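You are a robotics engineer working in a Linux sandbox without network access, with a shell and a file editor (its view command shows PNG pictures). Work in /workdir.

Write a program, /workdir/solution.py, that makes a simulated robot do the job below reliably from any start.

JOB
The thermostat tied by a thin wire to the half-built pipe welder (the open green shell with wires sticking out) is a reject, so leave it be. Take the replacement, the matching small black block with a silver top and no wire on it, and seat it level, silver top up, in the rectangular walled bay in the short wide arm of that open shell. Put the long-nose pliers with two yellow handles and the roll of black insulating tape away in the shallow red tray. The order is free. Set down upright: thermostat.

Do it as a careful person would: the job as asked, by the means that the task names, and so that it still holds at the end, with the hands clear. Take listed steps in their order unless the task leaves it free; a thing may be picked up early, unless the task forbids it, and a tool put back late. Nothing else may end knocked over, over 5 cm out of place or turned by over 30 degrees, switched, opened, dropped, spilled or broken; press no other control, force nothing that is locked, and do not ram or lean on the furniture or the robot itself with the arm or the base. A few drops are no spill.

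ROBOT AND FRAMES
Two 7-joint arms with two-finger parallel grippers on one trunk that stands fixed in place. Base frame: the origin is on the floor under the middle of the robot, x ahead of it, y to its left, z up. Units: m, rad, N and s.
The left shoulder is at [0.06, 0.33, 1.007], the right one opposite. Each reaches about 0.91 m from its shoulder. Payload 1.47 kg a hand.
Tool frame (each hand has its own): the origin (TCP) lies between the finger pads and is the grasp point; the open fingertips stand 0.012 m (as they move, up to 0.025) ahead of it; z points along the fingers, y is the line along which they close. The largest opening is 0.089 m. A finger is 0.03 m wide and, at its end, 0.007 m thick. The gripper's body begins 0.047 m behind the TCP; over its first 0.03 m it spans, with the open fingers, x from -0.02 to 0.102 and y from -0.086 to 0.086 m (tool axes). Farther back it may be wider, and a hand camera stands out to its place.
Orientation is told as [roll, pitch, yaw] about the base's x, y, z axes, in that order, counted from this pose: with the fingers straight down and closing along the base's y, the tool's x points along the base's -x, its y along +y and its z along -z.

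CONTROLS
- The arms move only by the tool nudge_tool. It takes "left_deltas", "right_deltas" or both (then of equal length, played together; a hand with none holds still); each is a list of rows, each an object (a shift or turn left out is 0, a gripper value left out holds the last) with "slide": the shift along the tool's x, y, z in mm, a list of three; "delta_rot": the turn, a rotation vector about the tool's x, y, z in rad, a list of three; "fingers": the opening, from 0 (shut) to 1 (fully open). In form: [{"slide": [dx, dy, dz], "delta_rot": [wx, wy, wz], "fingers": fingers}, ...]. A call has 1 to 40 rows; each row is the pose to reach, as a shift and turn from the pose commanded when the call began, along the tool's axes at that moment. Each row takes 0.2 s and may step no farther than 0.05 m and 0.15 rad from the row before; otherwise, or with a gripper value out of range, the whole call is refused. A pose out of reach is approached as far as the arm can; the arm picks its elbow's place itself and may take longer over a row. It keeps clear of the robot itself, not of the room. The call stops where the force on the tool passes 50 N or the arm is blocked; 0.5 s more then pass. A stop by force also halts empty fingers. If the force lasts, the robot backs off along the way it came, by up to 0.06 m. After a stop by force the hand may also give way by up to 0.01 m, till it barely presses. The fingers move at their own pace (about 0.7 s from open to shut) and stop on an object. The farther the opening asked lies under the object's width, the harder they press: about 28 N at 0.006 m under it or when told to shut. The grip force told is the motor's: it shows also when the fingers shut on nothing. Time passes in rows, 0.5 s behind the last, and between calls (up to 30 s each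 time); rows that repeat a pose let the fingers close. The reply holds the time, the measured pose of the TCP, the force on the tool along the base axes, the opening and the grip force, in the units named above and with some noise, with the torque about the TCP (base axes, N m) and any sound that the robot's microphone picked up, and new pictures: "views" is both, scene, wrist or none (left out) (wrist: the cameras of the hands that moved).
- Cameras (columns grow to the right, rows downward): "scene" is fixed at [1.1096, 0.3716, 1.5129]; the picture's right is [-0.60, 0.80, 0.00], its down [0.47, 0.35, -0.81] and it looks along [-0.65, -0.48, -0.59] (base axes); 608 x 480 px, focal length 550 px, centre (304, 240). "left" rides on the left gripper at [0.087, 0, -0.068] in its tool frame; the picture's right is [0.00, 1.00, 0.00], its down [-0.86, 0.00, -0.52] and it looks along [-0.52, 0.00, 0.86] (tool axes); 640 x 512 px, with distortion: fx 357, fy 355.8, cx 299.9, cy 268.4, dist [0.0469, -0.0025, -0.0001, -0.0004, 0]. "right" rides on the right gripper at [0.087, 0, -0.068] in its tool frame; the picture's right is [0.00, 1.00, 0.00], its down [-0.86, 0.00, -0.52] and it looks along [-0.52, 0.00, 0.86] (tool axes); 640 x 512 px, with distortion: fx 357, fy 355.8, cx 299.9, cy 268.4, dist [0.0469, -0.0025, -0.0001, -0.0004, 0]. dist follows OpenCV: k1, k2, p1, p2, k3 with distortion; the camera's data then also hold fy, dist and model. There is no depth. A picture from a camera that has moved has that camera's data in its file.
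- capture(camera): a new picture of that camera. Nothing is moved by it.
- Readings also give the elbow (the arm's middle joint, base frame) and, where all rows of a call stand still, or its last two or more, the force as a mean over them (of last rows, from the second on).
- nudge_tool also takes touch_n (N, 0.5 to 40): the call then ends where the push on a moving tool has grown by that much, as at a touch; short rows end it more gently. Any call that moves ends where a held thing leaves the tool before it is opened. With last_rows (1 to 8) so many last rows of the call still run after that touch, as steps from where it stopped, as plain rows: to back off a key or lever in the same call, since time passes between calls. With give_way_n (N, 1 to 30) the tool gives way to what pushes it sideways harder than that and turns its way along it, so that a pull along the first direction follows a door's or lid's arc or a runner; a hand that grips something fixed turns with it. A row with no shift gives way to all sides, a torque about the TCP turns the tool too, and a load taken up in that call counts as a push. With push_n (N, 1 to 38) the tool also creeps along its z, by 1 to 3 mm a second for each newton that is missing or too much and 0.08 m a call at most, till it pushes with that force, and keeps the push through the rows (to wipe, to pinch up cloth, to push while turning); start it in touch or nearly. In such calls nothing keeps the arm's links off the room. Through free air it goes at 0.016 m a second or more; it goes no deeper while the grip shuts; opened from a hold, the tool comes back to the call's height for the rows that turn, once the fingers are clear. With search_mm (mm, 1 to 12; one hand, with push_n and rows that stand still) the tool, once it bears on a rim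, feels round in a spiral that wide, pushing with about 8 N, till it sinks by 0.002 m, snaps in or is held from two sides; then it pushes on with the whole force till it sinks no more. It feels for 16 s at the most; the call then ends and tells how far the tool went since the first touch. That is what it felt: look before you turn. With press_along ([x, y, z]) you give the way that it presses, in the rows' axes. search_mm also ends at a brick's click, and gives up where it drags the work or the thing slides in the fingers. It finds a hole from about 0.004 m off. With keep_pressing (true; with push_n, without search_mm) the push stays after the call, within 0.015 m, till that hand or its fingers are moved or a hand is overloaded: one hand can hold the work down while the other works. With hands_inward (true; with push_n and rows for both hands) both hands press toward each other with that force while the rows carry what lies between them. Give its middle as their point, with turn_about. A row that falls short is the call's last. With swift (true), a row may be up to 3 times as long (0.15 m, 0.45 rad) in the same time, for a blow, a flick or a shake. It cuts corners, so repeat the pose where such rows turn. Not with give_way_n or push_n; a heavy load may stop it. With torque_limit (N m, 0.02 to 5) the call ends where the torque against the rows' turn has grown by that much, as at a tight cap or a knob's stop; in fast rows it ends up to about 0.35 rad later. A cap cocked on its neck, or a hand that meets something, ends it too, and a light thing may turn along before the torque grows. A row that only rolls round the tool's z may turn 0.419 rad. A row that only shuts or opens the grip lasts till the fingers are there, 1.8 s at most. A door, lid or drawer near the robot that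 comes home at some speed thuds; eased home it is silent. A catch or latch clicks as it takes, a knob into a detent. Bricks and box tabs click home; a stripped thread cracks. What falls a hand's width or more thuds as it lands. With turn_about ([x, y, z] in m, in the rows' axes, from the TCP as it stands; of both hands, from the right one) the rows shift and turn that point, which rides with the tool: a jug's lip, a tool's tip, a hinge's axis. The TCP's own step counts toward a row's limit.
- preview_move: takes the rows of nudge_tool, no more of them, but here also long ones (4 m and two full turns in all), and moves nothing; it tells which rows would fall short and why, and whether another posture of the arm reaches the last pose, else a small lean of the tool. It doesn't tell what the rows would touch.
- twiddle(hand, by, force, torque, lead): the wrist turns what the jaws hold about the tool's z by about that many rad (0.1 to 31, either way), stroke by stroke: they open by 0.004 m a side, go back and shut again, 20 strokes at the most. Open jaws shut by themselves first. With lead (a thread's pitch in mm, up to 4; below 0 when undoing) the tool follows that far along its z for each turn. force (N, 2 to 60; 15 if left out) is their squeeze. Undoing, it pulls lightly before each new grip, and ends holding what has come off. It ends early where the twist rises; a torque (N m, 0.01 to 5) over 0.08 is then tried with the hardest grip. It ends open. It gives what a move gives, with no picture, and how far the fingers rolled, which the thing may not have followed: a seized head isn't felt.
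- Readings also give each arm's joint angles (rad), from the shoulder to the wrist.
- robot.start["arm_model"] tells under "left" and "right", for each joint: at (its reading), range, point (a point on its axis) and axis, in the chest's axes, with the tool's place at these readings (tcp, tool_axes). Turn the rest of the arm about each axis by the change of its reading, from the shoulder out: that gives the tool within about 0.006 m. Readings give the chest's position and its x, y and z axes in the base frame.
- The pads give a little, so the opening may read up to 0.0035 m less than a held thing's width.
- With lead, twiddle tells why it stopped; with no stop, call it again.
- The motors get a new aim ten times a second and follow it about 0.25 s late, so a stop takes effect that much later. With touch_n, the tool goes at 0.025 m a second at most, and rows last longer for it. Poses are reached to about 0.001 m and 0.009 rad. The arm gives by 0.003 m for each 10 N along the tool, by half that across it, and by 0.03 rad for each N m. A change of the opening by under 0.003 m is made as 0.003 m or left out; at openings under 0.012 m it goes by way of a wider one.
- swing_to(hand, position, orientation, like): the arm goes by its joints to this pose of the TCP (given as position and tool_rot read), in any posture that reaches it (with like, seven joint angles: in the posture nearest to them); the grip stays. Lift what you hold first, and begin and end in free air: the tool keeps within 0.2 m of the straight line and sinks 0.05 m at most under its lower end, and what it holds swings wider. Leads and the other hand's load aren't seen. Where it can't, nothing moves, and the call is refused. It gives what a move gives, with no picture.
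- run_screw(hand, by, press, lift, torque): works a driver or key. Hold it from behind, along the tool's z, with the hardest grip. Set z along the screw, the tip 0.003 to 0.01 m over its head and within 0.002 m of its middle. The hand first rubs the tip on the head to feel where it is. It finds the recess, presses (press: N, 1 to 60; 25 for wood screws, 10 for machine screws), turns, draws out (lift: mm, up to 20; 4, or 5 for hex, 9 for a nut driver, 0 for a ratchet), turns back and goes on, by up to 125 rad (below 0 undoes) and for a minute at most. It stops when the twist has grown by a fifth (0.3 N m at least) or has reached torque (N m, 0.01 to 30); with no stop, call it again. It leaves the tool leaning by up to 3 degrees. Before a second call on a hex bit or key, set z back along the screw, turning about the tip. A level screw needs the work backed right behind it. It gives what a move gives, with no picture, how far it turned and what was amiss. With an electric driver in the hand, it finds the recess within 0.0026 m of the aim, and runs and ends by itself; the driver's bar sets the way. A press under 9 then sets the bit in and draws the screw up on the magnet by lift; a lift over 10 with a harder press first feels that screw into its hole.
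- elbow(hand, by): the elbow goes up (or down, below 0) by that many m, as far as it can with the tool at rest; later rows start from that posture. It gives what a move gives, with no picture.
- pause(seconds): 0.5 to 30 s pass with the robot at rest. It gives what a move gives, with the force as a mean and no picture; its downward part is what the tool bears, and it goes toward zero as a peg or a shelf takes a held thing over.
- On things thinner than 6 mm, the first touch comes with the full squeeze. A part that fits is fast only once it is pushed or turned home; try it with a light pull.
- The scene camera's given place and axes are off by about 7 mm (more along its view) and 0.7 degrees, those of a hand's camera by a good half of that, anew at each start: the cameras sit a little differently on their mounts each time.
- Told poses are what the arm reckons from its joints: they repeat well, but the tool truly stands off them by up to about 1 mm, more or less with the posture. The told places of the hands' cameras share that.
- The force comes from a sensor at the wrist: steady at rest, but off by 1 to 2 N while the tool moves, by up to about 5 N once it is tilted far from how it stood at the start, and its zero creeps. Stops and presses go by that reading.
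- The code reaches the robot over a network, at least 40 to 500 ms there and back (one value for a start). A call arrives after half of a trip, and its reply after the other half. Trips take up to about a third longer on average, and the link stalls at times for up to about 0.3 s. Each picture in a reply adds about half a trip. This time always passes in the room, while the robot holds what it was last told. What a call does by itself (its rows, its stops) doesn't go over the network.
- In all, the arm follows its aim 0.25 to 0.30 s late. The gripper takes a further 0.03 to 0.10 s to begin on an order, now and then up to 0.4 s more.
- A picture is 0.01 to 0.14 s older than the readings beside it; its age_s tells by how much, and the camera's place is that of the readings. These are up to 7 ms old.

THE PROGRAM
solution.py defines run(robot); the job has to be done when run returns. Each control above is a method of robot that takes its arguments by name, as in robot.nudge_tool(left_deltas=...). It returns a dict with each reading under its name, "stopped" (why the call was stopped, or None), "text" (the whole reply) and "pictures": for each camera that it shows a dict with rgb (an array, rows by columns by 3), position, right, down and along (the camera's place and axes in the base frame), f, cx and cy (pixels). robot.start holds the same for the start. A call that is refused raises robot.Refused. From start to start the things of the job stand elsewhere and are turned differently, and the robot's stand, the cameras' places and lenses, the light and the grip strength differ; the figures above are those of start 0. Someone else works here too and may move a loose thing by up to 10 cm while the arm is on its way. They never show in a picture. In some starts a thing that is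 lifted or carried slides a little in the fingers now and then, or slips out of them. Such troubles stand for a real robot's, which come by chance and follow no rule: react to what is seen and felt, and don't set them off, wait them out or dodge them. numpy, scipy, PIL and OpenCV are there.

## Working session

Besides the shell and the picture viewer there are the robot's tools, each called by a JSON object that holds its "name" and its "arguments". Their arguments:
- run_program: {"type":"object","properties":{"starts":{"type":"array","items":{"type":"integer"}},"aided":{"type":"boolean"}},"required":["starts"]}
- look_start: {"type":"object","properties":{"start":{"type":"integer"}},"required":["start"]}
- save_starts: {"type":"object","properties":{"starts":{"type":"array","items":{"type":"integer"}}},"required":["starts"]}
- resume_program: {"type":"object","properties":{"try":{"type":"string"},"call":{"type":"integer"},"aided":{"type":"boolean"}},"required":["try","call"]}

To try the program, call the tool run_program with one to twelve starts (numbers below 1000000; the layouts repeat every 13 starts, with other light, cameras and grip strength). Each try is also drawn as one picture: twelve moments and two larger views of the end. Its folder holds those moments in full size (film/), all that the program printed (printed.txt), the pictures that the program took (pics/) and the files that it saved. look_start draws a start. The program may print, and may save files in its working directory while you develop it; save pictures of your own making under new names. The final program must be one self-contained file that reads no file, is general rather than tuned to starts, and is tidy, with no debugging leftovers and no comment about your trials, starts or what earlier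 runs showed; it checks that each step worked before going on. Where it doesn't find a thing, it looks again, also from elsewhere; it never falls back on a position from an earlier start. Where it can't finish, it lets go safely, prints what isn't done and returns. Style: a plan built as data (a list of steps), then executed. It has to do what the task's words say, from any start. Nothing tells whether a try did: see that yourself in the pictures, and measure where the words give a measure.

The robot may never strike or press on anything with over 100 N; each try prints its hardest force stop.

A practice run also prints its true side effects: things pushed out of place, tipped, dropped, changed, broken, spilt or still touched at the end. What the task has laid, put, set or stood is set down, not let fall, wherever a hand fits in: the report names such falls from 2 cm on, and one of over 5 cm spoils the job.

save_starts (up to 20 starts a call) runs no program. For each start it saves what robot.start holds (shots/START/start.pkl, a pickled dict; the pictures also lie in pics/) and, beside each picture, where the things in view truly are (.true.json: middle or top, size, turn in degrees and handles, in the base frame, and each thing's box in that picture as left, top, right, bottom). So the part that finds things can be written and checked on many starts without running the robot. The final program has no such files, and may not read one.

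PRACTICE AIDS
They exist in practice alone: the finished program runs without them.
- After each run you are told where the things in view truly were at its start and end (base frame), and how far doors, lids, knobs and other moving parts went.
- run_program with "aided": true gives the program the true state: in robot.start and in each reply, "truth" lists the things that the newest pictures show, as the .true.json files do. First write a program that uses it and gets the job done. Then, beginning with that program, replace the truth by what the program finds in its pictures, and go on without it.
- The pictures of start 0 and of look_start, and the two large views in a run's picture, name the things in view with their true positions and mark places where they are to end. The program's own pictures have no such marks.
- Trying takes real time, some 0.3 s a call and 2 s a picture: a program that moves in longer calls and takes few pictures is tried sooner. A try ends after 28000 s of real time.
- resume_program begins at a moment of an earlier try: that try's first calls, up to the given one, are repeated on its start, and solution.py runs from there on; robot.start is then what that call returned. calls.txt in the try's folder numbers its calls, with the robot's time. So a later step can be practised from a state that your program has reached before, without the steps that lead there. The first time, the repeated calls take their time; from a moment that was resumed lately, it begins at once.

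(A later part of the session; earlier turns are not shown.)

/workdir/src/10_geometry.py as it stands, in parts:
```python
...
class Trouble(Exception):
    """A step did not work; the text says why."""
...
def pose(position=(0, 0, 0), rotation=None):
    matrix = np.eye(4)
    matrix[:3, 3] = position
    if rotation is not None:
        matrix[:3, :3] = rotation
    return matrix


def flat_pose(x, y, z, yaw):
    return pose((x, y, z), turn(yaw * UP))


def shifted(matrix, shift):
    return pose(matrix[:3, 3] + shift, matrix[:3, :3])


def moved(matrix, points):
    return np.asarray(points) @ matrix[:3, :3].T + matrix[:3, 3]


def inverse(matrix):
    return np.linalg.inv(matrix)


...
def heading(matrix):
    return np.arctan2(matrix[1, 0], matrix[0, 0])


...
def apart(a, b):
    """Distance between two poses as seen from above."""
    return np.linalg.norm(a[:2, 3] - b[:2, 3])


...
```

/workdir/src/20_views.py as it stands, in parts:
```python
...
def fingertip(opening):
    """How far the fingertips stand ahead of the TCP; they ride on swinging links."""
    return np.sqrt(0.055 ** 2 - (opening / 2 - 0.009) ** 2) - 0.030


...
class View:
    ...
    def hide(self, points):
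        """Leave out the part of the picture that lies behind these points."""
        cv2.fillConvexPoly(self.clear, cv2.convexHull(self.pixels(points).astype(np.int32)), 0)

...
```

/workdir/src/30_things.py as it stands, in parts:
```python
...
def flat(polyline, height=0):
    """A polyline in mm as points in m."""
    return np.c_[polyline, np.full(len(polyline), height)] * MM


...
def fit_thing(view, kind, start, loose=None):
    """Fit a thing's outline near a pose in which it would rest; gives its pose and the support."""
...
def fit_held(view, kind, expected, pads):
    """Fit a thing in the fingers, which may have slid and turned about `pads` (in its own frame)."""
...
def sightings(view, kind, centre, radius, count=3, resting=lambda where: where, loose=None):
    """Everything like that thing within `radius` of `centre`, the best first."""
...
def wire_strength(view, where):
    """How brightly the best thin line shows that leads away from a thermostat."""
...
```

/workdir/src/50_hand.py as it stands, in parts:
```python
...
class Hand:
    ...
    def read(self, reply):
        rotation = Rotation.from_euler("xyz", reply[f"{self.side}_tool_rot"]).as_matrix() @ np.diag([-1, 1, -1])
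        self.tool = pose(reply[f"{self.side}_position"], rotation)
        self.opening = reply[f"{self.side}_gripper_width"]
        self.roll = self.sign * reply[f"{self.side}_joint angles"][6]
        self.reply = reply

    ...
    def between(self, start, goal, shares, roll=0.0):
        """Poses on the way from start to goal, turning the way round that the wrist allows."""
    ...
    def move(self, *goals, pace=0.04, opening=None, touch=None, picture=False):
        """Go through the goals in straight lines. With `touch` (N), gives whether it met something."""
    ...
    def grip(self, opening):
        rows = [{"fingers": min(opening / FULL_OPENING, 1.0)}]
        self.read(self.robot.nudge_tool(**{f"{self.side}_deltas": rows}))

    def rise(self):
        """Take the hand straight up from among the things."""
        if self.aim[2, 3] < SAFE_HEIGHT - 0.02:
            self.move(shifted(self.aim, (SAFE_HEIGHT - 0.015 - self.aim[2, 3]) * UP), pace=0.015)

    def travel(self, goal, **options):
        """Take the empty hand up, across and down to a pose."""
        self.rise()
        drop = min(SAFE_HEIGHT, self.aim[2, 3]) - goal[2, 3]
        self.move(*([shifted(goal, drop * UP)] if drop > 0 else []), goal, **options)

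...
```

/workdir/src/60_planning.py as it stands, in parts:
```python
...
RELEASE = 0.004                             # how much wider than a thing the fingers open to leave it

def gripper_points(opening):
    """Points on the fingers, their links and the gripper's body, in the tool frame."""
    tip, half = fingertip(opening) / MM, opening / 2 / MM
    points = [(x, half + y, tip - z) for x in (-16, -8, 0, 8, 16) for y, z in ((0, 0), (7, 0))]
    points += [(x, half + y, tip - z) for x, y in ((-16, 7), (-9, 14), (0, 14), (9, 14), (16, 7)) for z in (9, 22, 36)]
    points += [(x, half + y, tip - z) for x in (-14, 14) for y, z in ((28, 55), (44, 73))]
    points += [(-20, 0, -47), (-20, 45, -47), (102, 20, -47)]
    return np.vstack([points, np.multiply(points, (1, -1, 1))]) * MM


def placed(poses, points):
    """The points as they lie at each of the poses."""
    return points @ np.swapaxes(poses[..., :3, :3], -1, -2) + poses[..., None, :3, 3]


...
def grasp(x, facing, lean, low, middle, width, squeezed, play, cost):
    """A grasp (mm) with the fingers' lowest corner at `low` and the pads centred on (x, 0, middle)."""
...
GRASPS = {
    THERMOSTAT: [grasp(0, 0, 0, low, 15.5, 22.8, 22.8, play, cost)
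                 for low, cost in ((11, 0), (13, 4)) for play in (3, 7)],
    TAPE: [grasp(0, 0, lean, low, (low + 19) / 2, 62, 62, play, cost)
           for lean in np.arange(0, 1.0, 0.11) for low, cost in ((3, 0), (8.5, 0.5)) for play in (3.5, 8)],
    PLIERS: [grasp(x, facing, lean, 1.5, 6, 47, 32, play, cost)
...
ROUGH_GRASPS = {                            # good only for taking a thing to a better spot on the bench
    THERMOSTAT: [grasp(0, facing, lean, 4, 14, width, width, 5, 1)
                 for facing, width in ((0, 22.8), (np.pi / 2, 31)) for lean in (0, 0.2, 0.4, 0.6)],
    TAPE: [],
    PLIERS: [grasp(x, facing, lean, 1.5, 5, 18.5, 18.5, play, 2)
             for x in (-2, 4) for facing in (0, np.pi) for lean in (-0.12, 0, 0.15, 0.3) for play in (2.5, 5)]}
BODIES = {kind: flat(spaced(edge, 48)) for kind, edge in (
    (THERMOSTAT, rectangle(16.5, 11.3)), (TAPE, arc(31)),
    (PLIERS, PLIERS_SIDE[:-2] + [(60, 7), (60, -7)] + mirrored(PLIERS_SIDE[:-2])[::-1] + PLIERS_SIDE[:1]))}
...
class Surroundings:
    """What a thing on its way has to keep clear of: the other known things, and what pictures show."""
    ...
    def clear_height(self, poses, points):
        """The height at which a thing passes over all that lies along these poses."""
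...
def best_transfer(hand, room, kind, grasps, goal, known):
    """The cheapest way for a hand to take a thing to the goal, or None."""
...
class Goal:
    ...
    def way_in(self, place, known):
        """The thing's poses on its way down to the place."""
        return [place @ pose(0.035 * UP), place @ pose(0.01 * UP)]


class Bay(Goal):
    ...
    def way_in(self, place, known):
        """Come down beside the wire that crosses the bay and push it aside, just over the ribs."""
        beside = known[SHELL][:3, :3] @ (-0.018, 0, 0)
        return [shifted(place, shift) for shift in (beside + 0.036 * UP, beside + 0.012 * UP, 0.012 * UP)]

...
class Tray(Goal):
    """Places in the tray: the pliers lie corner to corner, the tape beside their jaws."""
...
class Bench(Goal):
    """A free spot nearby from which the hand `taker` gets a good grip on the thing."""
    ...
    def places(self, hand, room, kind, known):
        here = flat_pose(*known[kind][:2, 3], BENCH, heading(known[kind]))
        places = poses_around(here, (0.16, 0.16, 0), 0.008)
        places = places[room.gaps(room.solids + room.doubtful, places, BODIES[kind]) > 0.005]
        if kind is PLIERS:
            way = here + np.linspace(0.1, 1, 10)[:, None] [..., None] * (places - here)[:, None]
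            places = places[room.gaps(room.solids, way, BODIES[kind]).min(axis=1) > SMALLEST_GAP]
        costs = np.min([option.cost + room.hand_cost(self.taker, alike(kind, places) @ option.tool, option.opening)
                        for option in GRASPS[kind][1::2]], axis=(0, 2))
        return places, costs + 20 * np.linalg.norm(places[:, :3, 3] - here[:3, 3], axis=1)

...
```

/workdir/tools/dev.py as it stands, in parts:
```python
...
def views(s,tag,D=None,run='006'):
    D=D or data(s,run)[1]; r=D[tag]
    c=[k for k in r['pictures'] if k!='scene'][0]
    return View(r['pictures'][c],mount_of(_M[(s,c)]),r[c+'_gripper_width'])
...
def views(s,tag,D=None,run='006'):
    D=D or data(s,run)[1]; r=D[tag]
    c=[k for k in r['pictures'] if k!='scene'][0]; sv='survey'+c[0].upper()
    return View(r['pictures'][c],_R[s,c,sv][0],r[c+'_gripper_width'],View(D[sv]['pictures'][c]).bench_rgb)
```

View /workdir/view/a.png

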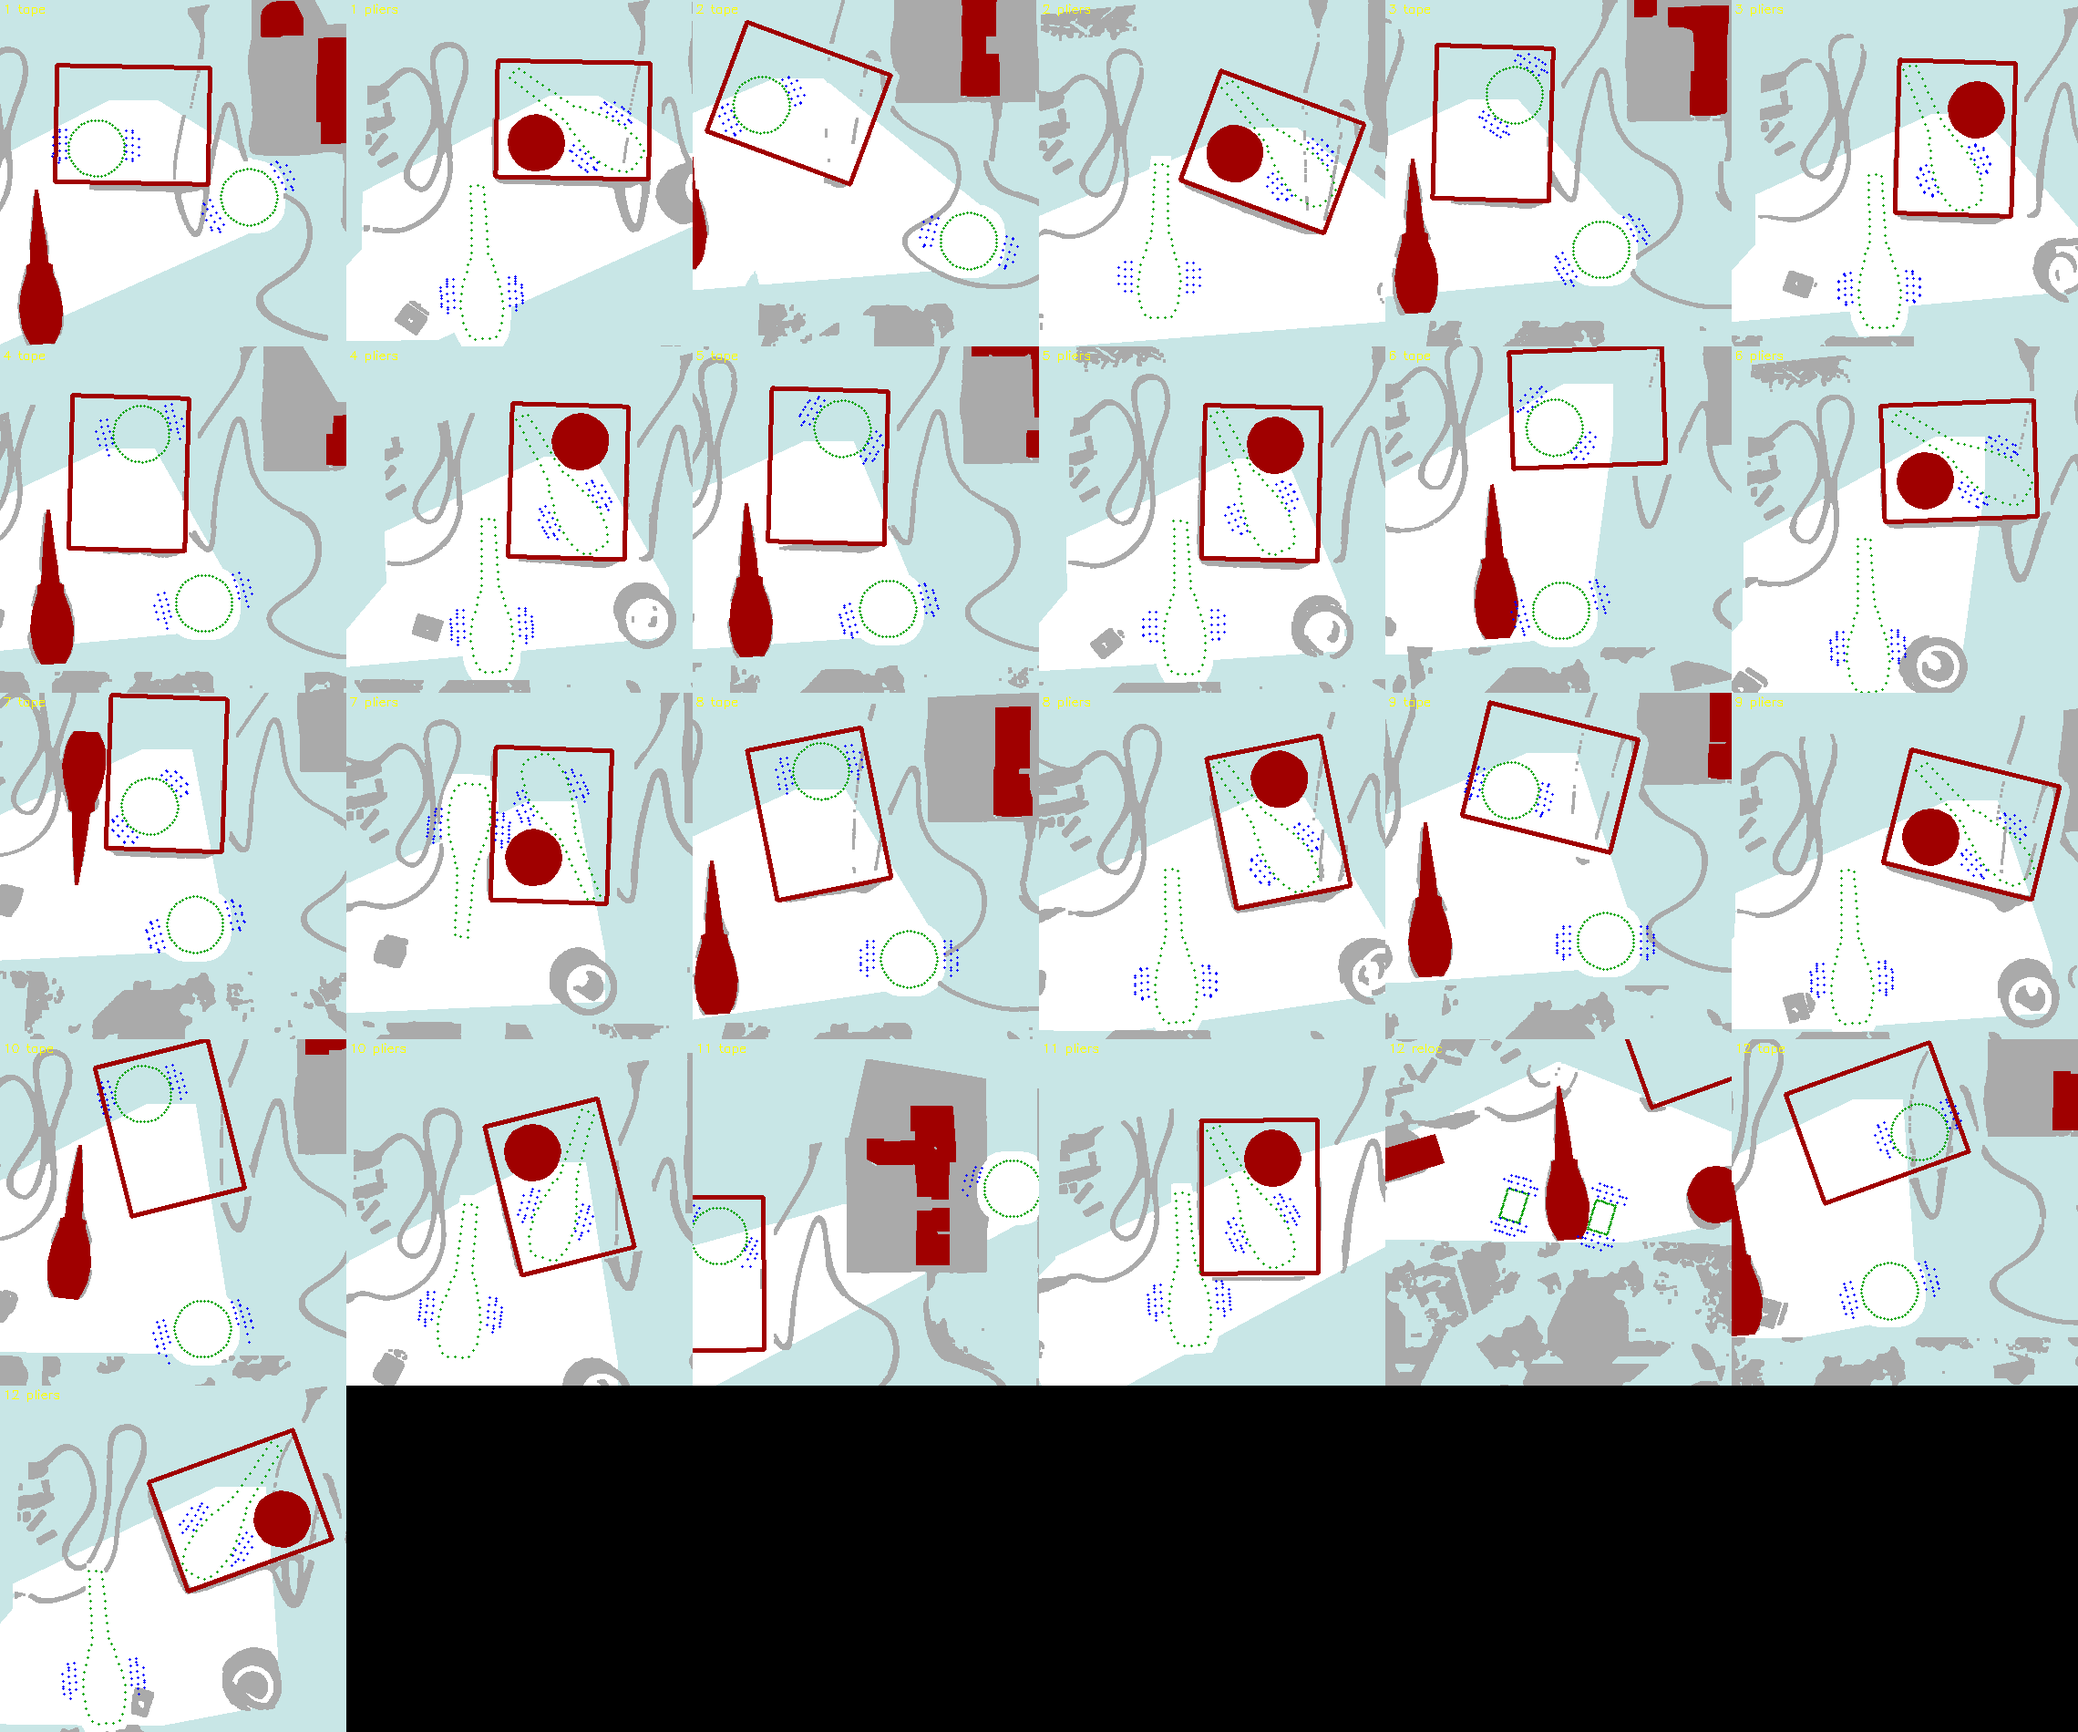

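```bash
cd /workdir; python - <<'E'
p='/workdir/src/60_planning.py'; s=open(p).read()
a=s.index("def gripper_points"); b=s.index("def placed(")
s=s[:a]+'''def gripper_points(opening):
    """Points on the fingers, just inside them, on their links and on the gripper's body, in the tool frame."""
    tip, half = fingertip(opening) / MM, opening / 2 / MM
    points = [(x, half + y, tip) for x in (-16, 0, 16) for y in (-3.5, 0, 3.5, 7)]
    points += [(x, half + y, tip - z) for x, y in ((-16, 0), (-16, 7), (-9, 14), (0, 10.5), (9, 14), (16, 7), (16, 0))
               for z in (9, 22, 36)]
    points += [(x, half + y, tip - z) for x in (-14, 14) for y, z in ((28, 55), (44, 73))]
    points += [(-20, 0, -47), (-20, 45, -47), (102, 20, -47)]
    return np.vstack([points, np.multiply(points, (1, -1, 1))]) * MM


'''+s[b:]
s=s.replace("np.linspace(0.1, 1, 10)[:, None] [..., None]","np.linspace(0.1, 1, 10)[:, None, None]")
open(p,'w').write(s)
E
cat > src/70_job.py <<'E'


# ---------------------------------------------------------------- knowing where things are

KINDS = (SHELL, TRAY, PLIERS, TAPE, THERMOSTAT)
CLOSE_LOOK = {THERMOSTAT: 0.18, SHELL: 0.20, TAPE: 0.22, PLIERS: 0.24, TRAY: 0.27}
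WIDE_LOOKS = [("right", (0.73, -0.28), 0.52, 0.55), ("left", (0.68, 0.10), 0.45, 0.5),
              ("right", (0.62, -0.10), 0.32, 0.3), ("right", (0.62, -0.42), 0.32, 0.3),
              ("right", (0.85, -0.45), 0.34, 0.6), ("right", (0.85, -0.12), 0.34, 0.6),
              ("left", (0.62, 0.25), 0.32, 0.3), ("left", (0.82, 0.15), 0.34, 0.55)]      # hand, aim, distance, lean
LIKELY, SURE = 0.45, 0.68                   # qualities of a sighting
WIRE_REACH, WIRE = 0.17, 0.18               # how far from the bay the reject can lie; how brightly its wire shows


class Eyes:
    """Keeps track of the things on the bench."""

    def __init__(self, robot):
        self.hands = {side: Hand(robot, side) for side in ("left", "right")}
        self.known, self.ground, self.views = {}, [], []

    def hand(self, side):
        """A hand to work with; the other one gets out of the way."""
        for other in self.hands.values():
            if other.side != side:
                other.park()
        return self.hands[side]

    def note(self, kind, where):
        self.known[kind] = where
        self.ground.append(where[:3, 3])

    def resting(self, where):
        """A level pose on the bench, laid on the tray's floor if it is inside the tray."""
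        inside = inverse(self.known.get(TRAY, pose((9, 9, 9)))) @ where
        if np.all(np.abs(inside[:2, 3]) < Tray.INSIDE):
            return self.known[TRAY] @ flat_pose(*inside[:2, 3], Tray.FLOOR, heading(inside))
        return where

    def spot(self, view, kind, centre, radius, least, loose=None):
        """Poses of that thing in a picture, the best first."""
        found = sightings(view, kind, centre, radius, 8 if kind is THERMOSTAT and radius > 0.2 else 3,
                          (lambda where: where) if kind is TRAY else self.resting, loose)
        return [sighting.pose for sighting in found if sighting.quality > least]

    def near_wires(self, kind, where):
        return kind is THERMOSTAT and (SHELL not in self.known or 0.02 < apart(where, self.known[SHELL]) < WIRE_REACH)

    def wide_look(self, side, aim, distance, lean):
        view = self.hand(side).look(np.array([*aim, BENCH]), distance, lean)
        self.views.append(view)
        return view

    def survey(self):
        for side, aim, distance, lean in WIDE_LOOKS[:2]:
            view = self.wide_look(side, aim, distance, lean)
            for kind in KINDS:
                if kind not in self.known:
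                    found = [where for where in self.spot(view, kind, aim, 0.36, SURE) if not self.near_wires(kind, where)]
                    if found:
                        self.note(kind, found[0])

    def hints(self, kind, side):
        """Places worth a close look: where the thing was last, then what wider looks suggest."""
        looks = sorted(WIDE_LOOKS, key=lambda look: look[0] != side)
        if kind in self.known:
            last = self.known[kind]
            yield last
            looks = [(self.nearest(last, side), last[:2, 3], 0.34, 0.3)] + looks
        for look in looks:
            found = self.spot(self.wide_look(*look), kind, look[1], 0.36, LIKELY)
            yield from sorted(found, key=lambda where: self.near_wires(kind, where))[:3]

    def nearest(self, where, side):
        """The hand to look with: the given one unless the other is much nearer."""
        return min(self.hands, key=lambda other: apart(pose(self.hands[other].shoulder), where) - 0.22 * (other == side))

    def inspect(self, kind, hint, side, loose):
        """Look closely at a place. Gives the thing's pose if it is there, and the picture."""
        for _ in range(3):
            view = self.hand(self.nearest(hint, side)).look(np.array([*hint[:2, 3], BENCH + 0.015]), CLOSE_LOOK[kind])
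            found = self.spot(view, kind, hint[:3, 3], 0.13, LIKELY, loose)
            found = [where for where in found if not (self.near_wires(kind, where) and wire_strength(view, where) > WIRE)]
            if not found:
                break
            if apart(found[0], hint) < 0.025:
                return next(iter(self.spot(view, kind, found[0][:3, 3], 0.01, SURE, loose)), None), view
            hint = found[0]
        return None, view

    def locate(self, kind, side, loose=None):
        """Find a thing with a close look, and bring its neighbours in that picture up to date."""
        for hint in self.hints(kind, side):
            where, view = self.inspect(kind, hint, side, loose)
            if where is not None:
                self.note(kind, where)
                self.views = self.views[:2] + self.views[2:][-2:] + [view]
                for other in KINDS:
                    if other in self.known and other not in (kind, SHELL) and apart(self.known[other], where) < 0.17:
                        self.known[other] = next(iter(self.spot(view, other, self.known[other][:3, 3], 0.012, 0.8)), self.known[other])
                return
        self.known.pop(kind, None)
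        raise Trouble(f"the {kind.name} is nowhere to be seen")


# ---------------------------------------------------------------- doing the job

TOUCH = 4.0                                 # N
TRIES, ROUNDS = 4, 3
ANY_LIE = (0.003, 0.08)                     # a thing that was put down is not assumed to lie level


class Job(Eyes):

    def choose(self, step):
        """The transfer that does the step or, where there is none yet, one that makes it possible."""
        kind, hand = step.thing, self.hands[step.side]
        room = Surroundings(self.known, kind, step.goal.kind, self.views, self.ground)
        options = [best_transfer(hand, room, kind, GRASPS[kind], step.goal, self.known)]
        if options[0] is None and step.goal.takes(hand, room, kind, self.known):
            options = [best_transfer(helper, room, kind, ROUGH_GRASPS[kind], Bench(hand), self.known)
                       for helper in self.hands.values()]
        return min((option for option in options if option), key=lambda option: option.cost, default=None), room

    def still_there(self, plan, view, tolerance):
        """The thing's pose in a picture taken on the way to it."""
        where, support = fit_thing(view, plan.kind, self.resting(flat_pose(*plan.start[:2, 3], BENCH, heading(plan.start))), steady=True)
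        if support < 0.5 or apart(where, plan.start) > tolerance:
            raise Trouble(f"the {plan.kind.name} is no longer where it was")
        return where

    def pick(self, plan):
        """Close the fingers on the thing. Gives its pose in the tool frame."""
        hand, option = self.hand(plan.hand.side), plan.grasp
        tool = plan.start @ option.tool
        hand.travel(shifted(tool, 0.03 * UP - 0.025 * tool[:3, 2]), opening=option.opening, picture=True)
        plan.start = self.still_there(plan, hand.view(), 0.004)
        tool = plan.start @ option.tool
        hand.move(shifted(tool, 0.03 * UP), pace=0.015)
        if hand.move(tool, pace=0.005, touch=TOUCH, picture=True) and hand.tool[2, 3] > tool[2, 3] + 0.003:
            raise Trouble(f"the fingers met something beside the {plan.kind.name}")
        self.still_there(plan, hand.view(), 0.004)
        hand.grip(0.0)
        if abs(hand.opening - option.squeezed) > 0.004:
            raise Trouble(f"the fingers did not close on the {plan.kind.name}")
        held = inverse(option.tool)
        held[[0, 2], 3] = (inverse(hand.tool) @ plan.start)[[0, 2], 3]
        return held

    def in_hand(self, plan, held):
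        """Where the thing sits in the fingers now, and the picture with the thing left out."""
        view = plan.hand.view()
        if plan.hand.opening < plan.grasp.squeezed - 0.008:
            raise Trouble(f"the {plan.kind.name} slipped out of the fingers")
        where, support = fit_held(view, plan.kind, view.tool @ held, plan.grasp.pads)
        if support < 0.4:
            raise Trouble(f"the {plan.kind.name} has turned in the fingers")
        for polyline, _, height in plan.kind.solids:
            view.hide(moved(where, np.vstack([flat(polyline), flat(polyline, height)])))
        return inverse(view.tool) @ where, view

    def follow_goal(self, plan, view):
        """Move the place along with the receiving thing, as the picture shows that now."""
        kind = plan.goal.kind
        where, support = fit_thing(view, kind, self.known[kind], steady=True)
        if support < 0.45 or apart(where, self.known[kind]) > 0.006:
            raise Trouble(f"the {kind.name} is no longer where it was")
        if support > 0.65:
            plan.place, self.known[kind] = where @ inverse(self.known[kind]) @ plan.place, where

    def set_down(self, plan, held, place, way):
        """Lower the thing along `way` until it touches. Gives how far above its place that was."""
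        hand = plan.hand
        if not hand.move(*[where @ inverse(held) for where in way], pace=0.004, touch=TOUCH + 2):
            hand.move(shifted(place, -0.003 * UP) @ inverse(held), pace=0.0015, touch=TOUCH)
        return (hand.tool @ held)[2, 3] - place[2, 3]

    def let_go(self, plan, held):
        hand = plan.hand
        self.known[plan.kind] = hand.tool @ held
        hand.move(shifted(hand.aim, 0.0005 * UP))
        hand.grip(plan.grasp.width + RELEASE)
        hand.rise()

    def carry(self, plan, held, room):
        """Lift the thing just over what is in the way, take it across and set it down."""
        hand, goal = plan.hand, plan.goal
        over = goal.way_in(plan.place, self.known)[0]
        way = hand.between(hand.aim, over @ inverse(held), np.linspace(0, 1, 60), hand.roll) @ held
        height = max(room.clear_height(way, BODIES[plan.kind]), over[2, 3])
        hand.move(shifted(hand.aim, (height - plan.start[2, 3]) * UP), pace=0.008, picture=True)
        held, _ = self.in_hand(plan, held)
        over[2, 3] = height
        hand.move((over @ inverse(held)), pace=0.02, picture=True)
        for _ in range(3):
            held, view = self.in_hand(plan, held)
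            self.follow_goal(plan, view)
            if not goal.admits(hand, room, plan, held):
                raise Trouble(f"the {plan.kind.name} has slid too far in the fingers")
            if self.set_down(plan, held, plan.place, goal.way_in(plan.place, self.known)) < goal.early:
                return held
            hand.move(shifted(hand.aim, (height - (hand.tool @ held)[2, 3]) * UP), over @ inverse(held), pace=0.008, picture=True)
        raise Trouble(f"the {plan.kind.name} does not go down into its place")
E
```

```text
(no output)
```

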